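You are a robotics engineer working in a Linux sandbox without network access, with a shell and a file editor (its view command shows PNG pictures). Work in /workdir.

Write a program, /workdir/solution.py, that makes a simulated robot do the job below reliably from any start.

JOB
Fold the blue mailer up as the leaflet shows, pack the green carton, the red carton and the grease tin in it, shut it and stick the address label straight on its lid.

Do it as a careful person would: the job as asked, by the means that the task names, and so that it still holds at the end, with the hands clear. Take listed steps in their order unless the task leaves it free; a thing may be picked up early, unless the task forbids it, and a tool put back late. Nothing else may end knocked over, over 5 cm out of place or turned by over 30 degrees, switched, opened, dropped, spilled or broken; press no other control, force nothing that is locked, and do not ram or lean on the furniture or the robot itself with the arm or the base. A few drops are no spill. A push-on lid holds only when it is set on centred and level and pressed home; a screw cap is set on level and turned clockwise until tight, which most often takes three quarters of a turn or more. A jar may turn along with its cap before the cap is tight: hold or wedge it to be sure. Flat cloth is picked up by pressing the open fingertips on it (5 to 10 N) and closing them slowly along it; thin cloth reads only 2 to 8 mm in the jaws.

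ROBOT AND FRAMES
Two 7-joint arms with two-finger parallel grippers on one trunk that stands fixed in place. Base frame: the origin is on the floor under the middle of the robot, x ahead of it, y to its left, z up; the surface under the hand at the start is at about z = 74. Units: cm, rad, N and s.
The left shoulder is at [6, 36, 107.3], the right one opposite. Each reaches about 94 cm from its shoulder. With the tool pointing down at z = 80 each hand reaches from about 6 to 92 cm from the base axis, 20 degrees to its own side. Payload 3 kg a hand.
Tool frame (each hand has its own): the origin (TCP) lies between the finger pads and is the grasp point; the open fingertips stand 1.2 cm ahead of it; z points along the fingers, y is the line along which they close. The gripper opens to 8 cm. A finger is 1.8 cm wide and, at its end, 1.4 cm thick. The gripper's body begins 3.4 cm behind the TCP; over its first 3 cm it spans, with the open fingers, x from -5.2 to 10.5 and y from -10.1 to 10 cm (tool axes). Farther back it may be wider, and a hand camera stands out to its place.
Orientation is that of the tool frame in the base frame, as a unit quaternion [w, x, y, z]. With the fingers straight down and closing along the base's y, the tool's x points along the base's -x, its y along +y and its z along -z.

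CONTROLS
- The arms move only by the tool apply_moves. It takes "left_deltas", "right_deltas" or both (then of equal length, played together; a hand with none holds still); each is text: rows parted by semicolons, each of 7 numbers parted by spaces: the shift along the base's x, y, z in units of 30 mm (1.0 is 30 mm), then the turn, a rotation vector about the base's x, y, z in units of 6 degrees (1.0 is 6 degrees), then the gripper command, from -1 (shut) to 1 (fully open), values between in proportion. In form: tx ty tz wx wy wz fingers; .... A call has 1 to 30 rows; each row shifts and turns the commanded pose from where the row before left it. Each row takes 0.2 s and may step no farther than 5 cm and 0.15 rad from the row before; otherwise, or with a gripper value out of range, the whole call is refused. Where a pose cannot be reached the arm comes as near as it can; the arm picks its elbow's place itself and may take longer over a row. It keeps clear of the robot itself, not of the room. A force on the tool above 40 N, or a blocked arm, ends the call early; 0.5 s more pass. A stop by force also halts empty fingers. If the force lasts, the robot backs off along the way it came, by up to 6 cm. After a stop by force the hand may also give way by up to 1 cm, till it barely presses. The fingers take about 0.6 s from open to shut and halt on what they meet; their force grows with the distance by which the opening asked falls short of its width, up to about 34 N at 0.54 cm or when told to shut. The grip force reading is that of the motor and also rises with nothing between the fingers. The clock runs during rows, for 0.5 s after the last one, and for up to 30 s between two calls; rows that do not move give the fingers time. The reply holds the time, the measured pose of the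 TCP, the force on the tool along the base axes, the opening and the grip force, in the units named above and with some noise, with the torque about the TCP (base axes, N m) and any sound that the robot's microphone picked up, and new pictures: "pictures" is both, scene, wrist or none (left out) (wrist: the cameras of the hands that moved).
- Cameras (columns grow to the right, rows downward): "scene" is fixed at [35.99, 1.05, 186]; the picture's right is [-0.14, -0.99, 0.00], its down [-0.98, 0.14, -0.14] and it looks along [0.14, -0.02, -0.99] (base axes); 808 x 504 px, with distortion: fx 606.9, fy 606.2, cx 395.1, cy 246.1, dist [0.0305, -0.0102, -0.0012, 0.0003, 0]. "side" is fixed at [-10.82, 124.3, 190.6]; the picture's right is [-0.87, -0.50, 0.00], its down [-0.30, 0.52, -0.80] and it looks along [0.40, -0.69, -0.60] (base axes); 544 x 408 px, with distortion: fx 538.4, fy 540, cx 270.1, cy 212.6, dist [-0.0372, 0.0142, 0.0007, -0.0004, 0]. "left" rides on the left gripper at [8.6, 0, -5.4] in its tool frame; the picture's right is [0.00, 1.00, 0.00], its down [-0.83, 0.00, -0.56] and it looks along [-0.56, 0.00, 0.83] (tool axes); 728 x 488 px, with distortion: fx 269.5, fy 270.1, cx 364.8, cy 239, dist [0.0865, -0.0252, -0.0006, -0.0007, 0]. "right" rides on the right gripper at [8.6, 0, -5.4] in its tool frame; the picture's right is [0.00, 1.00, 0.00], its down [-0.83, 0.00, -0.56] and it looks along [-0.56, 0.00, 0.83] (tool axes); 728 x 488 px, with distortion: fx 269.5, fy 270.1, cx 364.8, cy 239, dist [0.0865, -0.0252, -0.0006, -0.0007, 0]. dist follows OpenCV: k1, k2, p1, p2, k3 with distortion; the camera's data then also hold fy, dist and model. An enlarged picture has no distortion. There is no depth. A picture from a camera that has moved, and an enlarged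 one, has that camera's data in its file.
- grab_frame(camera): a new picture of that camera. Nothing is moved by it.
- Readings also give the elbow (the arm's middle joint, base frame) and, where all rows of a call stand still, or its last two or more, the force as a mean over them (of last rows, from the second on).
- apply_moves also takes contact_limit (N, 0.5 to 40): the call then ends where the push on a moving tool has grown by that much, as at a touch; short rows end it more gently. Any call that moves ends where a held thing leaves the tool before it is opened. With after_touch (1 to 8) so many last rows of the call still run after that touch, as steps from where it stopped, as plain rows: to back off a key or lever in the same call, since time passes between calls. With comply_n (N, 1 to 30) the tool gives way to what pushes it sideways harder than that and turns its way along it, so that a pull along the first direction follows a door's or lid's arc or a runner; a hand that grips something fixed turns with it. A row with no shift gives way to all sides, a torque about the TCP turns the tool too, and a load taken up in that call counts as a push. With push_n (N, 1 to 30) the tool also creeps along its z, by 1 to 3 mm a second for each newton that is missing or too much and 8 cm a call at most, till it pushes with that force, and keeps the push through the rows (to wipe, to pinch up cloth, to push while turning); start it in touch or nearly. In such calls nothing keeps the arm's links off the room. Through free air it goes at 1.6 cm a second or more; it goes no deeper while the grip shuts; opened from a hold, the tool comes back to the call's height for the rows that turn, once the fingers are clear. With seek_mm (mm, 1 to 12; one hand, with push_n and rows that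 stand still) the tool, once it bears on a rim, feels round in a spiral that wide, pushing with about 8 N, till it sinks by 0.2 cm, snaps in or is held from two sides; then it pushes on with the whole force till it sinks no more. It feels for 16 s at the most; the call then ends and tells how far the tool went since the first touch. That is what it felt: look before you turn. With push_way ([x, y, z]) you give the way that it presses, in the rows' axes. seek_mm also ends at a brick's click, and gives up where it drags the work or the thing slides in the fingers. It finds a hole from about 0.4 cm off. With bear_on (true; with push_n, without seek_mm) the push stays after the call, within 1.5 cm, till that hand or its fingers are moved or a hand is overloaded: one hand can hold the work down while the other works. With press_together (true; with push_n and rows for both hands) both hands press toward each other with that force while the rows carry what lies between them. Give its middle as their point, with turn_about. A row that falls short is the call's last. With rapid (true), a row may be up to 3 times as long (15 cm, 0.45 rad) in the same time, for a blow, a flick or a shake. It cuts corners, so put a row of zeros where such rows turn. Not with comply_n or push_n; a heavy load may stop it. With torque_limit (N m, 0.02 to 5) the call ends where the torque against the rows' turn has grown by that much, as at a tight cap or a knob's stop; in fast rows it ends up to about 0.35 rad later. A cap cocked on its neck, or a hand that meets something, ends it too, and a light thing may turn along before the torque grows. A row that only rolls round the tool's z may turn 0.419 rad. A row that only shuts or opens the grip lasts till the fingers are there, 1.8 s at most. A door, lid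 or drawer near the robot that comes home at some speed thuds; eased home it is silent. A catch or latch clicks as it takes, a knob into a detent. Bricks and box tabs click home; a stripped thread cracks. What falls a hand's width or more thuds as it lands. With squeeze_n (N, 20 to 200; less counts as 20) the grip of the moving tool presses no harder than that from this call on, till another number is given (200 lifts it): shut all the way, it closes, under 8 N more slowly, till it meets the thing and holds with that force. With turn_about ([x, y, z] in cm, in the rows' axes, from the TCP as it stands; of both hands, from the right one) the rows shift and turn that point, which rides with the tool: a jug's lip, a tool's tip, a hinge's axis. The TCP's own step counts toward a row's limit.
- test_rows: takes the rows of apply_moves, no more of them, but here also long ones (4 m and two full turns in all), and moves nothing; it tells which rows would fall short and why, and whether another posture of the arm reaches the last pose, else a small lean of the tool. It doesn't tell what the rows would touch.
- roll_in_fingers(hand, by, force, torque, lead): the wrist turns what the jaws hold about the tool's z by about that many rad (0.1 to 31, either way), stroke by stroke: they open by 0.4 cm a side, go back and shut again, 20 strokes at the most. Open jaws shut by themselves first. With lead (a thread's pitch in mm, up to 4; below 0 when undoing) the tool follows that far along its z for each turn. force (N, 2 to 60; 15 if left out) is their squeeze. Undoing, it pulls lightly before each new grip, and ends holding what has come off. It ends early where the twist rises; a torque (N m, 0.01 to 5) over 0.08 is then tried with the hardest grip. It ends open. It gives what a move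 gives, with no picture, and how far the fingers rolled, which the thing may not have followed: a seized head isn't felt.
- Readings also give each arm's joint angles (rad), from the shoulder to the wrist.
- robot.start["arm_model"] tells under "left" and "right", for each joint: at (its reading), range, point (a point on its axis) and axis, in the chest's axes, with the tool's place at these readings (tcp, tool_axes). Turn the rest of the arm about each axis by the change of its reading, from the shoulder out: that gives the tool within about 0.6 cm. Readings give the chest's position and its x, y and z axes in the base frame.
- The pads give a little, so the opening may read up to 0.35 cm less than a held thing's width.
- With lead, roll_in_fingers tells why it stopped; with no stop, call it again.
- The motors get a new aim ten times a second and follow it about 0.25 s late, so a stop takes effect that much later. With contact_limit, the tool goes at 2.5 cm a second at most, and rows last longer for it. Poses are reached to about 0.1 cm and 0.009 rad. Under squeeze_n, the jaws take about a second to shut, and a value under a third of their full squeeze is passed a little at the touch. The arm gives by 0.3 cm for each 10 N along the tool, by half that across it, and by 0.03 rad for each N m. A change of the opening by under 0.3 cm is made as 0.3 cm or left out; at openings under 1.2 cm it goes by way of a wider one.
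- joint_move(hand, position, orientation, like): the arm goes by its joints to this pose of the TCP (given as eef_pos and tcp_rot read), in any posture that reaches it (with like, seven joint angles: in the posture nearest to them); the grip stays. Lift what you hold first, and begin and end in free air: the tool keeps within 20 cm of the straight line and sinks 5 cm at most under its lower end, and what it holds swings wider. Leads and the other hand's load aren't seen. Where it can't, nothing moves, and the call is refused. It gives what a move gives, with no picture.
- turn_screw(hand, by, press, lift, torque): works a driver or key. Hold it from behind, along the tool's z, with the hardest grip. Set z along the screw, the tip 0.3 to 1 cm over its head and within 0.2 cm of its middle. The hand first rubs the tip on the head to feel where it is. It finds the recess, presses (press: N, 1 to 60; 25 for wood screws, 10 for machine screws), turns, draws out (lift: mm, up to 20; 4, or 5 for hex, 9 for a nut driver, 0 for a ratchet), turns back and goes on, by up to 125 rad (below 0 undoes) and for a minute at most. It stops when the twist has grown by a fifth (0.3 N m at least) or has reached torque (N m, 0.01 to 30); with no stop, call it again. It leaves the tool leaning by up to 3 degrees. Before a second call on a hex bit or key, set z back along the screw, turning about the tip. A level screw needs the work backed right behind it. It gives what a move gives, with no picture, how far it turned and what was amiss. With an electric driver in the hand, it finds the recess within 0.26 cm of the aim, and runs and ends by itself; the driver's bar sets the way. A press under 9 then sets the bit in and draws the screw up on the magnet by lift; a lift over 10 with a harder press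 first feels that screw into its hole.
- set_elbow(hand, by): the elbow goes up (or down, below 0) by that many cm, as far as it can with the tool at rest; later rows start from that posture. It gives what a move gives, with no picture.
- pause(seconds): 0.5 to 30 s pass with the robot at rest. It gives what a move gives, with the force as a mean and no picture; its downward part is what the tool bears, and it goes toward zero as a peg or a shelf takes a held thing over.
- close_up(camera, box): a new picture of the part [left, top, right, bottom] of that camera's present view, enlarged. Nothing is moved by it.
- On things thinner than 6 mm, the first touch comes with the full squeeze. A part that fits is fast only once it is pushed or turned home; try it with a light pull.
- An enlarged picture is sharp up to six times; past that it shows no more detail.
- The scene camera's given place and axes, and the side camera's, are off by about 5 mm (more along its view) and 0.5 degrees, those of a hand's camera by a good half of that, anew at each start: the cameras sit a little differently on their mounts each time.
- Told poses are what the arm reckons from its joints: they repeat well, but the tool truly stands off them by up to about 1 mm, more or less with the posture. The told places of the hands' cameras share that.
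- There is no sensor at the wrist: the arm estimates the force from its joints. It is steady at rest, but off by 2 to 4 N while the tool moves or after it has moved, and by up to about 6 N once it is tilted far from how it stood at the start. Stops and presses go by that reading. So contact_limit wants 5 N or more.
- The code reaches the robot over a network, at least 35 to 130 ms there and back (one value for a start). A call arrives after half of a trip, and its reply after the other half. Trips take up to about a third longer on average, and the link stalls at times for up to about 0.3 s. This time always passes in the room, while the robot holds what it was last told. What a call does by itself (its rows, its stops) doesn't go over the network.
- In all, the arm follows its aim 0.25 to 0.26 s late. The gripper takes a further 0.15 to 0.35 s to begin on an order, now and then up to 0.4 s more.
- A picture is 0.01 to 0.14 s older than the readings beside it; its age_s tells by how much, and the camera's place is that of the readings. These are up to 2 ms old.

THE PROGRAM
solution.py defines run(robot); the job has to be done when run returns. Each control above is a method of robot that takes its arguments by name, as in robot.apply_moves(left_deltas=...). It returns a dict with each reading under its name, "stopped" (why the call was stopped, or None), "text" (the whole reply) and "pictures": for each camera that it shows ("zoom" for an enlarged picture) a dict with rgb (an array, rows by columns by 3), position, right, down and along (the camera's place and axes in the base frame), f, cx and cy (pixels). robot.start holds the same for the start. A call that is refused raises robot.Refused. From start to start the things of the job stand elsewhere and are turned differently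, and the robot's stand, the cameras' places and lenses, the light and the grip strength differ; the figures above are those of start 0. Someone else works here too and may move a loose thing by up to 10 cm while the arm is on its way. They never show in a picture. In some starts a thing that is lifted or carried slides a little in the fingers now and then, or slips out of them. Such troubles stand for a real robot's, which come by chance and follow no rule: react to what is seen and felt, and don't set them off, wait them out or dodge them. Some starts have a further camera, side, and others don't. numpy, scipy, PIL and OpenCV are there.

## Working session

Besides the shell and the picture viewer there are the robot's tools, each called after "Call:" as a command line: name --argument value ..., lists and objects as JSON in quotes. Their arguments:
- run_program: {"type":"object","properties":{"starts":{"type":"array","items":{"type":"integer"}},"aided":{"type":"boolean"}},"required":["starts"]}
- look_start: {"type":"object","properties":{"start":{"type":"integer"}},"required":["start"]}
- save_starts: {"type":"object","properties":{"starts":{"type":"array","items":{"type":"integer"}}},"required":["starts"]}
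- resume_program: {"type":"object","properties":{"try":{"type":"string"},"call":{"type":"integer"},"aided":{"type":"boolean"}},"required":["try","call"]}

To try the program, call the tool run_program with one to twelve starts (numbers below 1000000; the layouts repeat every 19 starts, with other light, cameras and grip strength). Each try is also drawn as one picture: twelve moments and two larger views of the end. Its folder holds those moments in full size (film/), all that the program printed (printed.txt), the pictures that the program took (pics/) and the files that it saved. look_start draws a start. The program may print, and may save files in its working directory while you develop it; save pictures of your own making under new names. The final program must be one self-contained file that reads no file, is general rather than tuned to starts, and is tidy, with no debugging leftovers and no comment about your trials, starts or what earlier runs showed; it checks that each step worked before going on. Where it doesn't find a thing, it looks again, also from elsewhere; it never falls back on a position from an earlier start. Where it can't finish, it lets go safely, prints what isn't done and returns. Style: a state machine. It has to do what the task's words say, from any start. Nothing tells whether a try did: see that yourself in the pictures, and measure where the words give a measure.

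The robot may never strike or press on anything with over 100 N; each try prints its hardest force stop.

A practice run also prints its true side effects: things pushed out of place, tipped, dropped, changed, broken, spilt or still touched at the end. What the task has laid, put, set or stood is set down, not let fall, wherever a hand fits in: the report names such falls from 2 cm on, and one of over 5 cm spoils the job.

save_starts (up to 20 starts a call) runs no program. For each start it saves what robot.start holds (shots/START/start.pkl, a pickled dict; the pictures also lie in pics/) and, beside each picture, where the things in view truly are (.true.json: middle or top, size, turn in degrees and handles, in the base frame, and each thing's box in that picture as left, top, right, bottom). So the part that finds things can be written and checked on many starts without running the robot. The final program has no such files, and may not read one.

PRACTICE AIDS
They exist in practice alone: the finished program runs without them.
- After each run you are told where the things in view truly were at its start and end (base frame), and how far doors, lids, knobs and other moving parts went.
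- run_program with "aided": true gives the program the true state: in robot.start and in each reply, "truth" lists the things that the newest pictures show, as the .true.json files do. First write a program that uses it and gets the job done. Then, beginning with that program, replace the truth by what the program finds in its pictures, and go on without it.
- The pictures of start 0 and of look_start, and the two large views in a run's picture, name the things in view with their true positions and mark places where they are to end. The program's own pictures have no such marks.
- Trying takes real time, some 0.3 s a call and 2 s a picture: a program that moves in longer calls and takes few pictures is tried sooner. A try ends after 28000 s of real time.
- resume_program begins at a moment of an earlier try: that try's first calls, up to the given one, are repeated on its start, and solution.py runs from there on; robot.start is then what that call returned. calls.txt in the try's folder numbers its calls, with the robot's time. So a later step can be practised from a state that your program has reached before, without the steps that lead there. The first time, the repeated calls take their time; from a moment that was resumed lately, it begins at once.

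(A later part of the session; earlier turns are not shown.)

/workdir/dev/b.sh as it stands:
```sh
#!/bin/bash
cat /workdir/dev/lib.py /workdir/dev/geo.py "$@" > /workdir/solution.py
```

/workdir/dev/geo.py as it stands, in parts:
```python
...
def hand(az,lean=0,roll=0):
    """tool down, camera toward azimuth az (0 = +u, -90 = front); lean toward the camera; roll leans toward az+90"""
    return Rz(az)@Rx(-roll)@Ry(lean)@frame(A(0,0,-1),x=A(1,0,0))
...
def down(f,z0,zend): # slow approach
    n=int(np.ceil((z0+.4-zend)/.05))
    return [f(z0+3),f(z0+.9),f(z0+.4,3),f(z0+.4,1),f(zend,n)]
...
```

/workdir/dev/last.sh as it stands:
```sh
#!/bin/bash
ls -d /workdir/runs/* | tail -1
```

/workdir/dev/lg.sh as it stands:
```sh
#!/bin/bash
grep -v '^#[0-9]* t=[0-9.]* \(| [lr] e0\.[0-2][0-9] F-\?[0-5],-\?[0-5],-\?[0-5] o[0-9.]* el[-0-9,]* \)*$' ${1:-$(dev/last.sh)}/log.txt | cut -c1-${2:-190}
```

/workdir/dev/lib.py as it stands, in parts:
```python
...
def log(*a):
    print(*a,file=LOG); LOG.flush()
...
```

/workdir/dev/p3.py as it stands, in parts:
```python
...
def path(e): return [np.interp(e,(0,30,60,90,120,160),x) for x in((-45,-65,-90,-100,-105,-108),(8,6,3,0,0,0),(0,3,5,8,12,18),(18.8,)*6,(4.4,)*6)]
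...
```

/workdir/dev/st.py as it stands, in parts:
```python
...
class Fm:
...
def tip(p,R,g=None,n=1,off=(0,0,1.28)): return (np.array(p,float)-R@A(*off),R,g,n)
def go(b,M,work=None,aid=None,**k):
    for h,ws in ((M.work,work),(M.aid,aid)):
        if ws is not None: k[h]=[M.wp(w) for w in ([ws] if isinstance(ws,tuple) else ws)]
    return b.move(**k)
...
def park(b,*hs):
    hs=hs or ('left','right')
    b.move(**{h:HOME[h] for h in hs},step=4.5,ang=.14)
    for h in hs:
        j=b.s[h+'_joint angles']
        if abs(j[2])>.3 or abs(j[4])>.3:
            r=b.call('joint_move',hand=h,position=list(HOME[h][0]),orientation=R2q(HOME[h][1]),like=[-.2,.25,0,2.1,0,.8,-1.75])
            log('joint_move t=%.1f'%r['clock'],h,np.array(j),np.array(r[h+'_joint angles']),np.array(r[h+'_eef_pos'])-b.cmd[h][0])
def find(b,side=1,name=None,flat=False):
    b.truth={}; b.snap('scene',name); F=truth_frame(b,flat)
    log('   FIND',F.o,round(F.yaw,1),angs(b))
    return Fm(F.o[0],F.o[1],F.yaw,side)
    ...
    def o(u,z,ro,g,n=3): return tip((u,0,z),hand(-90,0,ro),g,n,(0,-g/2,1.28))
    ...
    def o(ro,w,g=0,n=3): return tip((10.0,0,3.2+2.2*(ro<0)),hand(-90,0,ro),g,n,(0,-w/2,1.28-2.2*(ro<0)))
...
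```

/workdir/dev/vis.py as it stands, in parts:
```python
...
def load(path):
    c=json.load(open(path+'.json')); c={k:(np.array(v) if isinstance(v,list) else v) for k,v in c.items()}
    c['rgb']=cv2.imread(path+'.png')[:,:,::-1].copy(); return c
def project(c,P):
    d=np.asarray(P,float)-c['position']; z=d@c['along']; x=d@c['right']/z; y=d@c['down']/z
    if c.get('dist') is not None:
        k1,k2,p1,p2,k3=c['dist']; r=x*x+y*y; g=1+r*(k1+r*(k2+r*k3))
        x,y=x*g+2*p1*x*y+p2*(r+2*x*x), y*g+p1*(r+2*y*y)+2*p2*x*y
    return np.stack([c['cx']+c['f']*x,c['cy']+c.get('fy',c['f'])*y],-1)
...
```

Call:
run_program --starts '[19,20,21,22,25,28]' --aided true

```text
start 19: the program ran to its end; ended at 15 s after 14 calls; force stops 0; side effects: none; picture: runs/083_start19/film.png
truly, at the start (base frame, cm): blue mailer middle [46.0, 2.7, 74.1], turned -73.0 degrees; green carton middle [63.1, 35.1, 75.6], turned -100.0 degrees; blue mailer inside top [46.3, 2.9, 74.3], turned -73.0 degrees; red carton middle [55.4, 36.4, 75.6], turned -100.0 degrees; grease tin middle [47.9, 37.7, 75.6], turned -100.0 degrees; address label middle [48.1, -36.6, 81.5], turned -85.0 degrees; order board middle [55.2, 36.4, 74.4], turned -100.0 degrees; orange towel middle [64.8, 56.0, 75.9], its own corners [[61.8, 51.2, 74.3], [56.2, 59.6, 74.3], [59.7, 60.9, 78.0], [77.1, 47.5, 74.3]], 36% lying open; blue mailer left lid wing middle [59.8, 18.9, 74.1], turned to 0.0 degrees (shut 90.0, open 0.0); blue mailer right back ear middle [58.1, -6.1, 74.1], turned to 0.0 degrees (shut 90.0, open 0.0); blue mailer right inner wall middle [52.2, -17.1, 74.1], turned to 0.0 degrees (shut 90.0, open 0.0); blue mailer right wall top middle [51.0, -13.6, 74.1], turned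 to 0.0 degrees (shut 90.0, open 0.0); blue mailer right outer wall middle [49.9, -10.0, 74.1], turned to -0.0 degrees (shut 90.0, open 0.0); blue mailer left back ear middle [50.9, 16.9, 74.1], turned to 0.0 degrees (shut 90.0, open 0.0); blue mailer right lid wing middle [66.5, -2.7, 74.1], turned to 0.0 degrees (shut 90.0, open 0.0); blue mailer left inner wall middle [39.8, 22.6, 74.1], turned to 0.0 degrees (shut 90.0, open 0.0)
truly, at the end (base frame, cm): blue mailer middle [46.0, 2.7, 74.1], turned -73.0 degrees; green carton middle [63.1, 35.1, 75.6], turned -100.0 degrees; blue mailer inside top [46.3, 2.9, 74.3], turned -73.0 degrees; red carton middle [55.4, 36.4, 75.6], turned -100.0 degrees; grease tin middle [47.9, 37.7, 75.6], turned -100.0 degrees; address label middle [48.1, -36.6, 81.5], turned -85.0 degrees; order board middle [55.2, 36.4, 74.4], turned -100.0 degrees; label feeder middle [52.4, -36.2, 77.7], turned -85.0 degrees; blue mailer left lid wing middle [59.8, 18.9, 74.1], turned to 0.0 degrees (shut 90.0, open 0.0); blue mailer left back ear middle [50.9, 16.9, 74.1], turned to 0.0 degrees (shut 90.0, open 0.0); blue mailer left inner wall middle [39.8, 22.6, 74.1], turned to 0.0 degrees (shut 90.0, open 0.0); orange towel middle [64.8, 56.0, 75.9], its own corners [[61.8, 51.2, 74.3], [56.2, 59.6, 74.3], [59.7, 60.9, 78.0], [77.1, 47.5, 74.3]], 36% lying open; blue mailer left wall top middle [40.9, 19.0, 74.1], turned to 0.0 degrees (shut 90.0, open 0.0); blue mailer right inner wall middle [52.2, -17.1, 74.1], turned to 0.0 degrees (shut 90.0, open 0.0); blue mailer left outer wall middle [42.0, 15.4, 74.1], turned to -0.0 degrees (shut 90.0, open 0.0); blue mailer right wall top middle [51.0, -13.6, 74.1], turned to 0.0 degrees (shut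 90.0, open 0.0)
truly, parts that move: blue mailer left lid wing turns from 90 (shut) to 0 (open) degrees: 0 at the start, 0 to 0 on the way, 0 at the end; blue mailer right back ear turns from 90 (shut) to 0 (open) degrees: 0 at the start, 0 to 0 on the way, 0 at the end; blue mailer right inner wall turns from 90 (shut) to 0 (open) degrees: 0 at the start, 0 to 0 on the way, 0 at the end; blue mailer right wall top turns from 90 (shut) to 0 (open) degrees: 0 at the start, 0 to 0 on the way, 0 at the end; blue mailer right outer wall turns from 90 (shut) to 0 (open) degrees: -0 at the start, -0 to -0 on the way, -0 at the end; blue mailer left back ear turns from 90 (shut) to 0 (open) degrees: 0 at the start, 0 to 0 on the way, 0 at the end; blue mailer right lid wing turns from 90 (shut) to 0 (open) degrees: 0 at the start, 0 to 0 on the way, 0 at the end; blue mailer left inner wall turns from 90 (shut) to 0 (open) degrees: 0 at the start, 0 to 0 on the way, 0 at the end

start 20: the program ran to its end; ended at 15 s after 14 calls; force stops 0; side effects: none; picture: runs/083_start20/film.png
truly, at the start (base frame, cm): blue mailer middle [43.3, -1.0, 74.1], turned -92.0 degrees; green carton middle [49.1, 29.9, 75.6], turned -87.0 degrees; blue mailer inside top [43.7, -1.0, 74.3], turned -92.0 degrees; red carton middle [41.3, 29.6, 75.6], turned -87.0 degrees; grease tin middle [33.7, 29.2, 75.6], turned -87.0 degrees; address label middle [39.4, -39.8, 81.5], turned -73.0 degrees; blue mailer left inner wall middle [44.2, 19.8, 74.1], turned to 0.0 degrees (shut 90.0, open 0.0); order board middle [41.1, 29.6, 74.4], turned -87.0 degrees; blue mailer left wall top middle [44.0, 16.0, 74.1], turned to 0.0 degrees (shut 90.0, open 0.0); blue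 mailer left outer wall middle [43.9, 12.3, 74.1], turned to -0.0 degrees (shut 90.0, open 0.0); blue mailer left back ear middle [52.8, 10.6, 74.1], turned to 0.0 degrees (shut 90.0, open 0.0); blue mailer left lid wing middle [61.8, 9.5, 74.1], turned to 0.0 degrees (shut 90.0, open 0.0); blue mailer right lid wing middle [60.9, -13.0, 74.1], turned to 0.0 degrees (shut 90.0, open 0.0); blue mailer left front ear middle [34.9, 11.3, 74.1], turned to -0.0 degrees (shut 90.0, open 0.0); blue mailer right back ear middle [51.8, -13.4, 74.1], turned to 0.0 degrees (shut 90.0, open 0.0); blue mailer lid middle [61.3, -1.8, 74.1], turned to -0.0 degrees (shut 90.0, open 0.0)
truly, at the end (base frame, cm): blue mailer middle [43.3, -1.0, 74.1], turned -92.0 degrees; green carton middle [49.1, 29.9, 75.6], turned -87.0 degrees; blue mailer inside top [43.7, -1.0, 74.3], turned -92.0 degrees; red carton middle [41.3, 29.6, 75.6], turned -87.0 degrees; grease tin middle [33.7, 29.2, 75.6], turned -87.0 degrees; address label middle [39.4, -39.8, 81.5], turned -73.0 degrees; order board middle [41.1, 29.6, 74.4], turned -87.0 degrees; label feeder middle [43.5, -38.6, 77.7], turned -73.0 degrees; blue mailer left inner wall middle [44.2, 19.8, 74.1], turned to 0.0 degrees (shut 90.0, open 0.0); blue mailer left wall top middle [44.0, 16.0, 74.1], turned to 0.0 degrees (shut 90.0, open 0.0); blue mailer left outer wall middle [43.9, 12.3, 74.1], turned to -0.0 degrees (shut 90.0, open 0.0); blue mailer left front ear middle [34.9, 11.3, 74.1], turned to -0.0 degrees (shut 90.0, open 0.0); blue mailer left back ear middle [52.8, 10.6, 74.1], turned to 0.0 degrees (shut 90.0, open 0.0); blue mailer right inner wall middle [42.4, -21.8, 74.1], turned to 0.0 degrees (shut 90.0, open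 0.0); blue mailer right wall top middle [42.6, -18.1, 74.1], turned to 0.0 degrees (shut 90.0, open 0.0); orange towel middle [59.7, 51.0, 75.9], its own corners [[56.8, 46.2, 74.3], [51.1, 54.6, 74.3], [54.7, 55.9, 78.0], [72.1, 42.6, 74.3]], 36% lying open
truly, parts that move: blue mailer left inner wall turns from 90 (shut) to 0 (open) degrees: 0 at the start, 0 to 0 on the way, 0 at the end; blue mailer left wall top turns from 90 (shut) to 0 (open) degrees: 0 at the start, 0 to 0 on the way, 0 at the end; blue mailer left outer wall turns from 90 (shut) to 0 (open) degrees: -0 at the start, -0 to -0 on the way, -0 at the end; blue mailer left back ear turns from 90 (shut) to 0 (open) degrees: 0 at the start, 0 to 0 on the way, 0 at the end; blue mailer left lid wing turns from 90 (shut) to 0 (open) degrees: 0 at the start, 0 to 0 on the way, 0 at the end; blue mailer right lid wing turns from 90 (shut) to 0 (open) degrees: 0 at the start, 0 to 0 on the way, 0 at the end; blue mailer left front ear turns from 90 (shut) to 0 (open) degrees: -0 at the start, -0 to -0 on the way, -0 at the end; blue mailer right back ear turns from 90 (shut) to 0 (open) degrees: 0 at the start, 0 to 0 on the way, 0 at the end

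start 21: the program ran to its end; ended at 15 s after 14 calls; force stops 0; side effects: none; picture: runs/083_start21/film.png
truly, at the start (base frame, cm): blue mailer middle [50.7, -6.4, 74.1], turned -97.0 degrees; green carton middle [51.4, 27.6, 75.6], turned 86.0 degrees; blue mailer inside top [51.1, -6.5, 74.3], turned -97.0 degrees; red carton middle [59.2, 26.9, 75.6], turned 86.0 degrees; grease tin middle [66.8, 26.3, 75.6], turned 86.0 degrees; address label middle [62.2, -43.7, 81.5], turned -81.0 degrees; order board middle [59.4, 26.9, 74.4], turned 86.0 degrees; blue mailer right back ear middle [58.3, -19.4, 74.1], turned to 0.0 degrees (shut 90.0, open 0.0); blue mailer back wall middle [59.8, -7.5, 74.1], turned to -0.0 degrees (shut 90.0, open 0.0); blue mailer right lid wing middle [67.4, -19.7, 74.1], turned to 0.0 degrees (shut 90.0, open 0.0); blue mailer right outer wall middle [49.2, -19.6, 74.1], turned to -0.0 degrees (shut 90.0, open 0.0); blue mailer lid middle [68.7, -8.5, 74.1], turned to -0.0 degrees (shut 90.0, open 0.0); orange towel middle [74.8, 46.0, 75.9], its own corners [[71.8, 41.2, 74.3], [66.2, 49.6, 74.3], [69.7, 50.9, 78.0], [87.1, 37.5, 74.3]], 36% lying open; blue mailer right wall top middle [48.8, -23.4, 74.1], turned to 0.0 degrees (shut 90.0, open 0.0); blue mailer left inner wall middle [53.1, 14.2, 74.1], turned to 0.0 degrees (shut 90.0, open 0.0); blue mailer right inner wall middle [48.3, -27.1, 74.1], turned to 0.0 degrees (shut 90.0, open 0.0)
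truly, at the end (base frame, cm): blue mailer middle [50.7, -6.4, 74.1], turned -97.0 degrees; green carton middle [51.4, 27.6, 75.6], turned 86.0 degrees; blue mailer inside top [51.1, -6.5, 74.3], turned -97.0 degrees; red carton middle [59.2, 26.9, 75.6], turned 86.0 degrees; grease tin middle [66.8, 26.3, 75.6], turned 86.0 degrees; address label middle [62.2, -43.7, 81.5], turned -81.0 degrees; order board middle [59.4, 26.9, 74.4], turned 86.0 degrees; label feeder middle [66.4, -43.0, 77.7], turned -81.0 degrees; blue mailer left inner wall middle [53.1, 14.2, 74.1], turned to 0.0 degrees (shut 90.0, open 0.0); blue mailer left wall top middle [52.7, 10.5, 74.1], turned to 0.0 degrees (shut 90.0, open 0.0); blue mailer left outer wall middle [52.3, 6.8, 74.1], turned to -0.0 degrees (shut 90.0, open 0.0); blue mailer right inner wall middle [48.3, -27.1, 74.1], turned to 0.0 degrees (shut 90.0, open 0.0); blue mailer left back ear middle [61.0, 4.5, 74.1], turned to 0.0 degrees (shut 90.0, open 0.0); orange towel middle [74.8, 46.0, 75.9], its own corners [[71.8, 41.2, 74.3], [66.2, 49.6, 74.3], [69.7, 50.9, 78.0], [87.1, 37.5, 74.3]], 36% lying open; blue mailer right wall top middle [48.8, -23.4, 74.1], turned to 0.0 degrees (shut 90.0, open 0.0); blue mailer left front ear middle [43.2, 6.5, 74.1], turned to -0.0 degrees (shut 90.0, open 0.0)
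truly, parts that move: blue mailer right back ear turns from 90 (shut) to 0 (open) degrees: 0 at the start, 0 to 0 on the way, 0 at the end; blue mailer back wall turns from 90 (shut) to 0 (open) degrees: -0 at the start, -0 to -0 on the way, -0 at the end; blue mailer right lid wing turns from 90 (shut) to 0 (open) degrees: 0 at the start, 0 to 0 on the way, 0 at the end; blue mailer right outer wall turns from 90 (shut) to 0 (open) degrees: -0 at the start, -0 to -0 on the way, -0 at the end; blue mailer lid turns from 90 (shut) to 0 (open) degrees: -0 at the start, -0 to -0 on the way, -0 at the end; blue mailer right wall top turns from 90 (shut) to 0 (open) degrees: 0 at the start, 0 to 0 on the way, 0 at the end; blue mailer left inner wall turns from 90 (shut) to 0 (open) degrees: 0 at the start, 0 to 0 on the way, 0 at the end; blue mailer right inner wall turns from 90 (shut) to 0 (open) degrees: 0 at the start, 0 to 0 on the way, 0 at the end

start 22: the program ran to its end; ended at 15 s after 14 calls; force stops 0; side effects: none; picture: runs/083_start22/film.png
truly, at the start (base frame, cm): blue mailer middle [35.5, 7.5, 74.1], turned -100.0 degrees; green carton middle [50.4, 41.0, 75.6], turned -81.0 degrees; blue mailer inside top [35.9, 7.5, 74.3], turned -100.0 degrees; red carton middle [42.7, 39.8, 75.6], turned -81.0 degrees; grease tin middle [35.2, 38.7, 75.6], turned -81.0 degrees; address label middle [45.2, -31.0, 81.5], turned -99.0 degrees; order board middle [42.5, 39.8, 74.4], turned -81.0 degrees; blue mailer right lid wing middle [51.3, -6.7, 74.1], turned to 0.0 degrees (shut 90.0, open 0.0); blue mailer lid middle [53.3, 4.4, 74.1], turned to -0.0 degrees (shut 90.0, open 0.0); blue mailer tuck flap middle [61.8,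 2.8, 74.1], turned to -0.0 degrees (shut 90.0, open 0.0); blue mailer right back ear middle [42.3, -5.9, 74.1], turned to 0.0 degrees (shut 90.0, open 0.0); blue mailer left inner wall middle [39.2, 28.0, 74.1], turned to 0.0 degrees (shut 90.0, open 0.0); blue mailer back wall middle [44.5, 5.9, 74.1], turned to -0.0 degrees (shut 90.0, open 0.0); blue mailer left wall top middle [38.6, 24.4, 74.1], turned to 0.0 degrees (shut 90.0, open 0.0); blue mailer left lid wing middle [55.3, 15.4, 74.1], turned to 0.0 degrees (shut 90.0, open 0.0); orange towel middle [59.8, 61.0, 75.9], its own corners [[56.8, 56.2, 74.3], [51.2, 64.6, 74.3], [54.7, 65.9, 78.0], [72.1, 52.5, 74.3]], 36% lying open
truly, at the end (base frame, cm): blue mailer middle [35.5, 7.5, 74.1], turned -100.0 degrees; green carton middle [50.4, 41.0, 75.6], turned -81.0 degrees; blue mailer inside top [35.9, 7.5, 74.3], turned -100.0 degrees; red carton middle [42.7, 39.8, 75.6], turned -81.0 degrees; grease tin middle [35.2, 38.7, 75.6], turned -81.0 degrees; address label middle [45.2, -31.0, 81.5], turned -99.0 degrees; order board middle [42.5, 39.8, 74.4], turned -81.0 degrees; label feeder middle [49.5, -31.6, 77.7], turned -99.0 degrees; blue mailer left inner wall middle [39.2, 28.0, 74.1], turned to 0.0 degrees (shut 90.0, open 0.0); blue mailer left wall top middle [38.6, 24.4, 74.1], turned to 0.0 degrees (shut 90.0, open 0.0); blue mailer left outer wall middle [37.9, 20.6, 74.1], turned to -0.0 degrees (shut 90.0, open 0.0); blue mailer right inner wall middle [31.9, -13.0, 74.1], turned to 0.0 degrees (shut 90.0, open 0.0); blue mailer left back ear middle [46.5, 17.8, 74.1], turned to 0.0 degrees (shut 90.0, open 0.0); blue mailer left front ear middle [28.8, 20.9, 74.1], turned to -0.0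 degrees (shut 90.0, open 0.0); blue mailer right wall top middle [32.5, -9.3, 74.1], turned to 0.0 degrees (shut 90.0, open 0.0); blue mailer right back ear middle [42.3, -5.9, 74.1], turned to 0.0 degrees (shut 90.0, open 0.0)
truly, parts that move: blue mailer right lid wing turns from 90 (shut) to 0 (open) degrees: 0 at the start, 0 to 0 on the way, 0 at the end; blue mailer lid turns from 90 (shut) to 0 (open) degrees: -0 at the start, -0 to -0 on the way, -0 at the end; blue mailer tuck flap turns from 90 (shut) to 0 (open) degrees: -0 at the start, -0 to -0 on the way, -0 at the end; blue mailer right back ear turns from 90 (shut) to 0 (open) degrees: 0 at the start, 0 to 0 on the way, 0 at the end; blue mailer left inner wall turns from 90 (shut) to 0 (open) degrees: 0 at the start, 0 to 0 on the way, 0 at the end; blue mailer back wall turns from 90 (shut) to 0 (open) degrees: -0 at the start, -0 to -0 on the way, -0 at the end; blue mailer left wall top turns from 90 (shut) to 0 (open) degrees: 0 at the start, 0 to 0 on the way, 0 at the end; blue mailer left lid wing turns from 90 (shut) to 0 (open) degrees: 0 at the start, 0 to 0 on the way, 0 at the end

start 25: the program ran to its end; ended at 15 s after 14 calls; force stops 0; side effects: none; picture: runs/083_start25/film.png
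truly, at the start (base frame, cm): blue mailer middle [56.3, 16.5, 74.1], turned -111.0 degrees; green carton middle [83.4, 45.8, 75.6], turned -93.0 degrees; blue mailer inside top [56.7, 16.4, 74.3], turned -111.0 degrees; red carton middle [75.6, 46.2, 75.6], turned -93.0 degrees; grease tin middle [68.0, 46.6, 75.6], turned -93.0 degrees; address label middle [63.2, -23.8, 81.5], turned -121.0 degrees; blue mailer left front ear middle [52.3, 30.9, 74.1], turned to -0.0 degrees (shut 90.0, open 0.0); blue mailer right inner wall middle [48.9, -2.9, 74.1], turned to 0.0 degrees (shut 90.0, open 0.0); blue mailer right wall top middle [50.2, 0.6, 74.1], turned to 0.0 degrees (shut 90.0, open 0.0); blue mailer left inner wall middle [63.8, 35.9, 74.1], turned to 0.0 degrees (shut 90.0, open 0.0); blue mailer right outer wall middle [51.6, 4.1, 74.1], turned to -0.0 degrees (shut 90.0, open 0.0); blue mailer left wall top middle [62.5, 32.4, 74.1], turned to 0.0 degrees (shut 90.0, open 0.0); blue mailer left outer wall middle [61.1, 28.9, 74.1], turned to -0.0 degrees (shut 90.0, open 0.0); blue mailer right back ear middle [60.4, 2.1, 74.1], turned to 0.0 degrees (shut 90.0, open 0.0); blue mailer front wall middle [47.9, 19.8, 74.1], turned to 0.0 degrees (shut 90.0, open 0.0); blue mailer right front ear middle [43.7, 8.5, 74.1], turned to -0.0 degrees (shut 90.0, open 0.0)
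truly, at the end (base frame, cm): blue mailer middle [56.3, 16.5, 74.1], turned -111.0 degrees; green carton middle [83.4, 45.8, 75.6], turned -93.0 degrees; blue mailer inside top [56.7, 16.4, 74.3], turned -111.0 degrees; red carton middle [75.6, 46.2, 75.6], turned -93.0 degrees; grease tin middle [68.0, 46.6, 75.6], turned -93.0 degrees; address label middle [63.2, -23.8, 81.5], turned -121.0 degrees; order board middle [75.4, 46.2, 74.4], turned -93.0 degrees; label feeder middle [66.9, -26.1, 77.7], turned -121.0 degrees; blue mailer left inner wall middle [63.8, 35.9, 74.1], turned to 0.0 degrees (shut 90.0, open 0.0); blue mailer left wall top middle [62.5, 32.4, 74.1], turned to 0.0 degrees (shut 90.0, open 0.0); orange towel middle [79.8, 66.0, 75.9], its own corners [[76.8, 61.2, 74.3], [71.2, 69.6, 74.3], [74.7, 70.9, 78.0], [92.1, 57.5, 74.3]], 36% lying open; blue mailer left outer wall middle [61.1, 28.9, 74.1], turned to -0.0 degrees (shut 90.0, open 0.0); blue mailer left back ear middle [69.0, 24.5, 74.1], turned to 0.0 degrees (shut 90.0, open 0.0); blue mailer right inner wall middle [48.9, -2.9, 74.1], turned to 0.0 degrees (shut 90.0, open 0.0); blue mailer right lid wing middle [69.1, -0.5, 74.1], turned to 0.0 degrees (shut 90.0, open 0.0); blue mailer right back ear middle [60.4, 2.1, 74.1], turned to 0.0 degrees (shut 90.0, open 0.0)
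truly, parts that move: blue mailer left front ear turns from 90 (shut) to 0 (open) degrees: -0 at the start, -0 to -0 on the way, -0 at the end; blue mailer right inner wall turns from 90 (shut) to 0 (open) degrees: 0 at the start, 0 to 0 on the way, 0 at the end; blue mailer right wall top turns from 90 (shut) to 0 (open) degrees: 0 at the start, 0 to 0 on the way, 0 at the end; blue mailer left inner wall turns from 90 (shut) to 0 (open) degrees: 0 at the start, 0 to 0 on the way, 0 at the end; blue mailer right outer wall turns from 90 (shut) to 0 (open) degrees: -0 at the start, -0 to -0 on the way, -0 at the end; blue mailer left wall top turns from 90 (shut) to 0 (open) degrees: 0 at the start, 0 to 0 on the way, 0 at the end; blue mailer left outer wall turns from 90 (shut) to 0 (open) degrees: -0 at the start, -0 to -0 on the way, -0 at the end; blue mailer right back ear turns from 90 (shut) to 0 (open) degrees: 0 at the start, 0 to 0 on the way, 0 at the end

start 28: the program ran to its end; ended at 15 s after 14 calls; force stops 0; side effects: none; picture: runs/083_start28/film.png
truly, at the start (base frame, cm): blue mailer middle [46.0, 3.1, 74.1], turned -100.0 degrees; green carton middle [55.3, 35.2, 75.6], turned -85.0 degrees; blue mailer inside top [46.4, 3.0, 74.3], turned -100.0 degrees; red carton middle [47.5, 34.5, 75.6], turned -85.0 degrees; grease tin middle [39.9, 33.9, 75.6], turned -85.0 degrees; address label middle [47.0, -31.1, 81.5], turned -101.0 degrees; order board middle [47.3, 34.5, 74.4], turned -85.0 degrees; blue mailer left inner wall middle [49.5, 23.6, 74.1], turned to 0.0 degrees (shut 90.0, open 0.0); blue mailer left wall top middle [48.9, 19.9, 74.1], turned to 0.0 degrees (shut 90.0, open 0.0); blue mailer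 left outer wall middle [48.2, 16.2, 74.1], turned to -0.0 degrees (shut 90.0, open 0.0); blue mailer left front ear middle [39.2, 16.4, 74.1], turned to -0.0 degrees (shut 90.0, open 0.0); blue mailer right outer wall middle [43.8, -10.0, 74.1], turned to -0.0 degrees (shut 90.0, open 0.0); blue mailer right front ear middle [35.1, -7.3, 74.1], turned to -0.0 degrees (shut 90.0, open 0.0); blue mailer left back ear middle [56.9, 13.4, 74.1], turned to 0.0 degrees (shut 90.0, open 0.0); blue mailer right wall top middle [43.1, -13.8, 74.1], turned to 0.0 degrees (shut 90.0, open 0.0); blue mailer right inner wall middle [42.5, -17.4, 74.1], turned to 0.0 degrees (shut 90.0, open 0.0)
truly, at the end (base frame, cm): blue mailer middle [46.0, 3.1, 74.1], turned -100.0 degrees; green carton middle [55.3, 35.2, 75.6], turned -85.0 degrees; blue mailer inside top [46.4, 3.0, 74.3], turned -100.0 degrees; red carton middle [47.5, 34.5, 75.6], turned -85.0 degrees; grease tin middle [39.9, 33.9, 75.6], turned -85.0 degrees; address label middle [47.0, -31.1, 81.5], turned -101.0 degrees; order board middle [47.3, 34.5, 74.4], turned -85.0 degrees; label feeder middle [51.2, -31.9, 77.7], turned -101.0 degrees; blue mailer left inner wall middle [49.5, 23.6, 74.1], turned to 0.0 degrees (shut 90.0, open 0.0); blue mailer left wall top middle [48.9, 19.9, 74.1], turned to 0.0 degrees (shut 90.0, open 0.0); blue mailer right inner wall middle [42.5, -17.4, 74.1], turned to 0.0 degrees (shut 90.0, open 0.0); blue mailer left outer wall middle [48.2, 16.2, 74.1], turned to -0.0 degrees (shut 90.0, open 0.0); blue mailer right wall top middle [43.1, -13.8, 74.1], turned to 0.0 degrees (shut 90.0, open 0.0); blue mailer left front ear middle [39.2, 16.4, 74.1], turned to -0.0 degrees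 (shut 90.0, open 0.0); blue mailer right outer wall middle [43.8, -10.0, 74.1], turned to -0.0 degrees (shut 90.0, open 0.0); blue mailer left back ear middle [56.9, 13.4, 74.1], turned to 0.0 degrees (shut 90.0, open 0.0)
truly, parts that move: blue mailer left inner wall turns from 90 (shut) to 0 (open) degrees: 0 at the start, 0 to 0 on the way, 0 at the end; blue mailer left wall top turns from 90 (shut) to 0 (open) degrees: 0 at the start, 0 to 0 on the way, 0 at the end; blue mailer left outer wall turns from 90 (shut) to 0 (open) degrees: -0 at the start, -0 to -0 on the way, -0 at the end; blue mailer left front ear turns from 90 (shut) to 0 (open) degrees: -0 at the start, -0 to -0 on the way, -0 at the end; blue mailer right outer wall turns from 90 (shut) to 0 (open) degrees: -0 at the start, -0 to -0 on the way, -0 at the end; blue mailer right front ear turns from 90 (shut) to 0 (open) degrees: -0 at the start, -0 to -0 on the way, -0 at the end; blue mailer left back ear turns from 90 (shut) to 0 (open) degrees: 0 at the start, 0 to 0 on the way, 0 at the end; blue mailer right wall top turns from 90 (shut) to 0 (open) degrees: 0 at the start, 0 to 0 on the way, 0 at the end
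```

```bash
cd /workdir; ls -d runs/08*; ls -la --time-style=full-iso runs/08[3-9]*/data.pkl; cat runs/083*/log.txt
```

```text
runs/080_start0
runs/081_start0
runs/082_start0
runs/083_start19
runs/083_start20
runs/083_start21
runs/083_start22
runs/083_start25
runs/083_start28
-rw-r--r-- 1 agent agent 15009235 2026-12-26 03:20:21.490339962 +0000 runs/083_start19/data.pkl
-rw-r--r-- 1 agent agent 15009549 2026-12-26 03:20:38.819351413 +0000 runs/083_start20/data.pkl
-rw-r--r-- 1 agent agent 15009854 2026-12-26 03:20:21.200427709 +0000 runs/083_start21/data.pkl
-rw-r--r-- 1 agent agent 15009654 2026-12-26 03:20:21.491350780 +0000 runs/083_start22/data.pkl
-rw-r--r-- 1 agent agent 15011560 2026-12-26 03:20:20.499350744 +0000 runs/083_start25/data.pkl
-rw-r--r-- 1 agent agent 15009577 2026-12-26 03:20:39.131351425 +0000 runs/083_start28/data.pkl
#1 t=3.0 | l e0.05 F2,0,0 o8.00 el12,37 | r e0.08 F1,-1,0 o8.00 el12,-37 
#6 t=6.3 | l e0.05 F1,0,-1 o8.00 el17,33 | r e0.05 F2,-1,-1 o8.00 el18,-31 
#9 t=11.6 | l e0.09 F2,-1,1 o6.20 el16,35 | r e0.06 F1,0,-1 o3.00 el9,-36 
#12 t=14.9 | l e0.08 F0,0,1 o6.20 el22,37 | r e0.07 F1,-1,1 o3.00 el11,-36 
#1 t=3.0 | l e0.01 F0,0,-2 o7.99 el12,37 | r e0.07 F0,0,0 o7.99 el12,-37 
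#6 t=6.4 | l e0.11 F1,-1,0 o7.99 el15,32 | r e0.07 F0,0,1 o7.99 el15,-33 
#9 t=11.7 | l e0.04 F2,0,2 o6.21 el4,35 | r e0.05 F-1,0,0 o3.05 el1,-35 
#12 t=14.9 | l e0.05 F-1,1,2 o6.21 el15,34 | r e0.23 F0,0,1 o3.05 el4,-15 
#1 t=3.1 | l e0.04 F0,-1,-1 o8.00 el12,37 | r e0.06 F0,2,-2 o8.00 el12,-37 
#6 t=6.3 | l e0.03 F-1,1,2 o8.00 el22,31 | r e0.08 F0,1,-1 o8.00 el20,-33 
#9 t=11.5 | l e0.04 F0,-1,2 o6.19 el19,32 | r e0.10 F-2,2,-1 o2.98 el21,-36 
#12 t=14.7 | l e0.02 F-2,0,0 o6.19 el25,33 | r e0.06 F2,3,-2 o2.98 el21,-37 
#1 t=3.0 | l e0.03 F1,1,0 o8.00 el12,37 | r e0.04 F0,0,0 o8.00 el12,-37 
#6 t=6.5 | l e0.03 F0,0,0 o8.00 el7,36 | r e0.06 F-1,-1,-1 o8.00 el11,-33 
#9 t=11.8 | l e0.04 F1,-2,0 o6.21 el5,34 | r e0.04 F0,2,1 o2.96 el7,-36 
#12 t=14.8 | l e0.03 F0,0,2 o6.21 el15,37 | r e0.05 F1,0,-2 o2.96 el9,-34 
#1 t=3.0 | l e0.09 F-1,0,0 o8.01 el12,37 | r e0.07 F-1,1,-2 o8.01 el12,-37 
#6 t=6.5 | l e0.06 F0,0,-1 o8.01 el24,35 | r e0.02 F0,1,-2 o8.01 el27,-23 
#9 t=11.9 | l e0.02 F0,0,0 o6.19 el32,32 | r e0.03 F0,0,-3 o3.02 el21,-27 
#12 t=15.2 | l e0.05 F0,0,-1 o6.19 el34,36 | r e0.02 F-1,1,-2 o3.02 el19,-24 
#1 t=3.0 | l e0.05 F1,0,1 o8.01 el12,37 | r e0.04 F1,2,2 o8.01 el12,-38 
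#6 t=6.2 | l e0.10 F0,-2,0 o8.01 el17,33 | r e0.03 F3,0,2 o8.01 el17,-30 
#9 t=11.6 | l e0.06 F1,0,0 o6.21 el10,36 | r e0.04 F0,1,2 o2.98 el9,-38 
#12 t=14.5 | l e0.04 F1,-1,2 o6.21 el18,35 | r e0.04 F0,0,2 o2.98 el11,-36 
```

```bash
cd /workdir; cat > dev/d1.py <<'E'
import pickle,cv2,numpy as np,sys
rows=[]
for r in ('19','25','28'):
    D=pickle.load(open('runs/083_start%s/data.pkl'%r,'rb'))
    P={(t,c):p for t,c,p,_ in D['pics']}
    rows.append(np.hstack([cv2.resize(P[k]['rgb'][:,:,::-1],(400,268),interpolation=cv2.INTER_AREA) for k in(('park','scene'),('park','right'),('back','left'),('near','left'),('near','right'))]))
cv2.imwrite('v/m1.png',np.vstack(rows))
E
python3 dev/d1.py
```

```text
(no output)
```

View /workdir/v/m1.png

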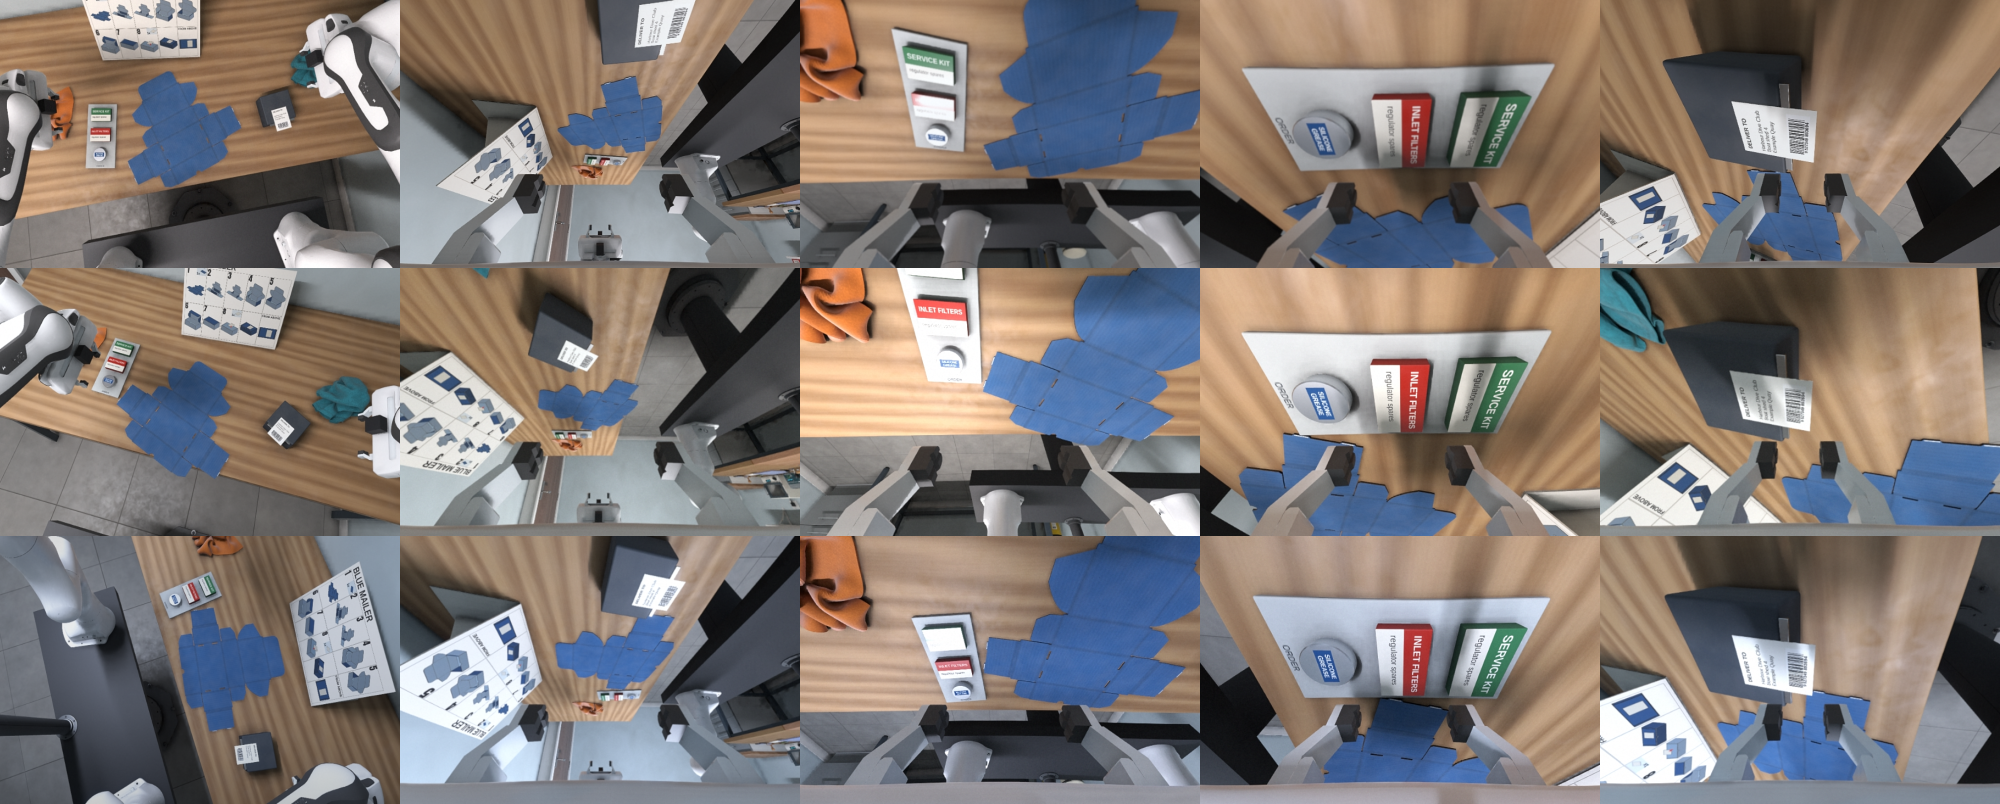

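```bash
cd /workdir; cat > dev/e40.py <<'E'
def main(b):
    park(b); M=find(b,1,flat=True); R=hand(-90)
    f=lambda z,n=1: tip((0,0,z),R,8,n)
    go(b,M,[f(10)])
    for z in (.15,.0,-.2):
        go(b,M,down(f,.3,z)); N=Fm(M.o[0]-3,M.o[1]+1,M.yaw-6)
        go(b,N,[f(z,12)]); go(b,N,[f(.8,3),f(5)]); log('want',N.o,N.yaw); M=find(b,1,flat=True)
E
dev/b.sh dev/st.py dev/e40.py
```

```text
(no output)
```

Call:
run_program --starts '[0]' --aided true

```text
start 0: the program ran to its end; ended at 36 s after 15 calls; force stops 0; side effects: none; picture: runs/084_start0/film.png
truly, at the start (base frame, cm): blue mailer middle [46.0, 2.7, 74.1], turned -73.0 degrees; green carton middle [63.1, 35.1, 75.6], turned -100.0 degrees; blue mailer inside top [46.3, 2.9, 74.3], turned -73.0 degrees; red carton middle [55.4, 36.4, 75.6], turned -100.0 degrees; grease tin middle [47.9, 37.7, 75.6], turned -100.0 degrees; address label middle [48.1, -36.6, 81.5], turned -85.0 degrees; order board middle [55.2, 36.4, 74.4], turned -100.0 degrees; blue mailer left inner wall middle [39.8, 22.6, 74.1], turned to 0.0 degrees (shut 90.0, open 0.0); blue mailer left wall top middle [40.9, 19.0, 74.1], turned to 0.0 degrees (shut 90.0, open 0.0); blue mailer left back ear middle [50.9, 16.9, 74.1], turned to 0.0 degrees (shut 90.0, open 0.0); blue mailer left outer wall middle [42.0, 15.4, 74.1], turned to -0.0 degrees (shut 90.0, open 0.0); blue mailer left lid wing middle [59.8, 18.9, 74.1], turned to 0.0 degrees (shut 90.0, open 0.0); blue mailer right back ear middle [58.1, -6.1, 74.1], turned to 0.0 degrees (shut 90.0, open 0.0); blue mailer right wall top middle [51.0, -13.6, 74.1], turned to 0.0 degrees (shut 90.0, open 0.0); blue mailer right outer wall middle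 [49.9, -10.0, 74.1], turned to -0.0 degrees (shut 90.0, open 0.0); blue mailer right inner wall middle [52.2, -17.1, 74.1], turned to 0.0 degrees (shut 90.0, open 0.0)
truly, at the end (base frame, cm): blue mailer middle [41.6, 4.1, 74.2], turned -76.0 degrees; green carton middle [63.1, 35.1, 75.6], turned -100.0 degrees; blue mailer inside top [41.9, 4.2, 74.3], turned -76.0 degrees; red carton middle [55.4, 36.4, 75.6], turned -100.0 degrees; grease tin middle [47.9, 37.7, 75.6], turned -100.0 degrees; address label middle [48.1, -36.6, 81.5], turned -85.0 degrees; blue mailer front wall middle [32.7, 1.9, 74.2], turned to 0.1 degrees (shut 90.0, open 0.0); blue mailer back wall middle [50.4, 6.2, 74.1], turned to 0.0 degrees (shut 90.0, open 0.0); blue mailer left outer wall middle [38.4, 17.0, 74.1], turned to -0.0 degrees (shut 90.0, open 0.0); blue mailer left front ear middle [30.0, 13.6, 74.2], turned to 0.0 degrees (shut 90.0, open 0.0); blue mailer right outer wall middle [44.7, -8.9, 74.2], turned to 0.0 degrees (shut 90.0, open 0.0); blue mailer right front ear middle [35.7, -9.7, 74.2], turned to 0.0 degrees (shut 90.0, open 0.0); blue mailer left back ear middle [47.5, 17.8, 74.2], turned to 0.0 degrees (shut 90.0, open 0.0); blue mailer right back ear middle [53.1, -5.5, 74.2], turned to 0.0 degrees (shut 90.0, open 0.0); blue mailer left wall top middle [37.6, 20.7, 74.1], turned to 0.0 degrees (shut 90.0, open 0.0); blue mailer right wall top middle [45.6, -12.5, 74.2], turned to 0.0 degrees (shut 90.0, open 0.0)
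truly, parts that move: blue mailer left inner wall turns from 90 (shut) to 0 (open) degrees: 0 at the start, 0 to 0 on the way, 0 at the end; blue mailer left wall top turns from 90 (shut) to 0 (open) degrees: 0 at the start, 0 to 0 on the way, 0 at the end; blue mailer left back ear turns from 90 (shut) to 0 (open) degrees: 0 at the start, 0 to 0 on the way, 0 at the end; blue mailer left outer wall turns from 90 (shut) to 0 (open) degrees: -0 at the start, -0 to -0 on the way, -0 at the end; blue mailer left lid wing turns from 90 (shut) to 0 (open) degrees: 0 at the start, 0 to 0 on the way, 0 at the end; blue mailer right back ear turns from 90 (shut) to 0 (open) degrees: 0 at the start, 0 to 0 on the way, 0 at the end; blue mailer right wall top turns from 90 (shut) to 0 (open) degrees: 0 at the start, 0 to 0 on the way, 0 at the end; blue mailer right outer wall turns from 90 (shut) to 0 (open) degrees: -0 at the start, -0 to 0.1 on the way, 0 at the end
```

```bash
cd /workdir; dev/lg.sh
```

```text
   FIND [45.95  2.74 74.  ] -72.7 
#5 t=14.6 | r e0.17 F2,-2,6 o7.99 el23,-19 
want [42.95  3.74 74.  ] -78.73147455125702
   FIND [44.86  3.13 74.  ] -73.7 
#8 t=20.9 | r e0.32 F-2,-2,7 o7.99 el24,-19 
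#9 t=23.9 | r e0.32 F2,-1,8 o7.99 el23,-19 
want [41.86  4.13 74.  ] -79.72724979380013
   FIND [43.39  3.57 74.  ] -75.1 
#12 t=31.0 | r e0.51 F-2,-4,13 o7.99 el23,-19 
#13 t=34.0 | r e0.59 F5,-2,11 o7.97 el22,-18 
want [40.39  4.57 74.  ] -81.0757999919204
   FIND [41.57  4.07 74.  ] -76.4 
```

```bash
cd /workdir; cat > dev/layouts.py <<'E'
import json,glob,numpy as np
EDGES={0:28.5,1:25.5,2:38,3:24,4:29.5,5:29,6:43.5,7:34,8:40,9:29,10:40,11:25.5,12:39.5,13:39.5,14:34.5,15:39,16:34,17:34.5,18:40}
def layout(i):
    T={}
    for f in glob.glob('/workdir/shots/%d/pics/*.true.json'%i):
        d=json.load(open(f))
        for t in (d if isinstance(d,list) else d.get('things',d)): T[t['name']]=t
    return T
if __name__=='__main__':
    for i in range(19):
        T=layout(i); g=lambda n:(T[n]['centre'][:2]+[T[n].get('yaw')]) if n in T else None
        print(i,EDGES[i],*[g(n) for n in('blue mailer','order board','address label','mailer leaflet','orange towel','teal swim shirt')])
    print([T.get(n) for n in('mailer leaflet',)],[layout(i).get('mailer leaflet') for i in range(19) if 'mailer leaflet' in layout(i)][:1])
E
python3 dev/layouts.py | sed 's/\.0//g; s/, /,/g'
```

```text
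0 28.5 [46,2.7,-73] [55.2,36.4,-100] [48.1,-36.6,-85] None None None
1 25.5 [43.3,-1,-92] [41.1,29.6,-87] [39.4,-39.8,-73] None [59.7,51,None] None
2 38 [50.7,-6.4,-97] [59.4,26.9,86] [62.2,-43.7,-81] None None None
3 24 [35.5,7.5,-100] [42.5,39.8,-81] [45.2,-30.9,-99] None [59.7,61,None] None
4 29.5 [41.6,-3.1,-74] [56.9,31.3,96] [45.9,-39.8,-90] None None None
5 29 [46.9,9.5,-95] None [48.2,-30.2,-97] None None None
6 43.5 [56.3,16.5,-111] None [63.2,-23.8,-121] None None None
7 34 [51,11.7,-63] [66.5,42.5,79] [49,-30.3,-67] None None None
8 40 [56.4,8.1,-94] [58.3,46.4,-177] [64,-29.9,-85] None None None
9 29 [46,3.1,-100] [47.3,34.5,-85] [47,-31.1,-101] None [64.8,56,None] None
10 40 [56.6,-2.1,-100] [57.3,30.2,-90] [54.9,-37.3,-99] None None None
11 25.5 [38,4.2,-73] [40.3,34.6,-94] [47.4,-32.6,-116] None None None
12 39.5 [55.1,-4.8,-95] [57.7,26.5,96] [56.4,-44.8,-79] None None None
13 39.5 [52.3,-2,-116] [62.5,27.8,83] [54,-44.9,-76] None None None
14 34.5 [51.8,-2.1,-97] [49.5,42.6,-32] [59.1,-28.8,-100] None None None
15 39 [58.1,-3,-80] [56,34.7,177] [64,-36.3,-88] None None None
16 34 [47.3,5.5,-108] [58,36.8,-110] [53.1,-34.6,-90] None None None
17 34.5 [46.3,6.4,-72] [53.1,41.6,-96] [50.1,-26.1,-121] None None None
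18 40 [51.8,-6.1,-64] [57.1,27.6,-91] [58.6,-43.2,-100] None None None
[None] []
```

```bash
cd /workdir; cat > dev/d2.py <<'E'
import cv2,numpy as np,pickle
ims=[cv2.imread(f)[:,:,::-1] for f in('runs/081_start0/l2.png','runs/068_start0/a1.png','runs/066_start0/red2.png')]
D=pickle.load(open('runs/083_start28/data.pkl','rb')); P={(t,c):p for t,c,p,_ in D['pics']}
ims.append(P['park','right']['rgb'])
top=[];bot=[]
for im in ims:
    im=cv2.resize(im,(500,330),interpolation=cv2.INTER_AREA); f=im.astype(float)
    S=(f[...,2]-f[...,0])/(f[...,2]+f[...,0]+20)
    top.append(im[:,:,::-1]); bot.append(cv2.applyColorMap(np.clip((np.floor(S*10)/10+.5)*220,0,255).astype(np.uint8),cv2.COLORMAP_JET))
cv2.imwrite('v/m1.png',np.vstack([np.hstack(top),np.hstack(bot)]))
import sys; sys.path.insert(0,'dev'); from vis import project
for r in ('19','20','21','22','25','28'):
    D=pickle.load(open('runs/083_start%s/data.pkl'%r,'rb')); c=D['truth']['blue mailer']['centre']; s=r
    for t,cam,p,_ in D['pics']:
        if t!='park': continue
        f=cv2.blur(p['rgb'].astype(np.float32),(3,3)); S=(f[...,2]-f[...,0])/(f[...,2]+f[...,0]+20); T=(f[...,2]-f[...,1])/(f[...,2]+f[...,1]+20)
        g=lambda X,I=S:I[tuple(np.clip(project(p,np.array(X)).astype(int)[::-1],0,np.array(I.shape)-1))]
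        fe=D['truth'].get('label feeder',{'centre':[0,0]})['centre']
        s+=' | %s blue %.2f/%.2f wood %.2f feed %.2f'%(cam,g([c[0],c[1],74]),g([c[0],c[1],74],T),g([c[0]+20,c[1]-24,74]),g([fe[0]+2,fe[1],81.5]))
    print(s)
E
python3 dev/d2.py
```

```text
19 | scene blue 0.36/0.18 wood -0.28 feed 0.05 | left blue 0.35/0.18 wood -0.24 feed 0.08 | right blue 0.36/0.18 wood -0.22 feed 0.06
20 | scene blue 0.38/0.21 wood -0.22 feed 0.05 | left blue 0.37/0.20 wood -0.24 feed 0.10 | right blue 0.37/0.20 wood -0.22 feed 0.08
21 | scene blue 0.40/0.21 wood -0.19 feed 0.14 | left blue 0.41/0.22 wood -0.19 feed 0.14 | right blue 0.41/0.21 wood -0.18 feed 0.12
22 | scene blue 0.39/0.21 wood -0.20 feed 0.12 | left blue 0.43/0.22 wood -0.18 feed 0.15 | right blue 0.40/0.21 wood -0.18 feed 0.08
25 | scene blue 0.37/0.19 wood -0.23 feed 0.08 | left blue 0.35/0.18 wood -0.23 feed 0.07 | right blue 0.36/0.18 wood -0.21 feed 0.08
28 | scene blue 0.41/0.22 wood -0.17 feed 0.15 | left blue 0.41/0.22 wood -0.19 feed 0.16 | right blue 0.41/0.22 wood -0.15 feed 0.13
```

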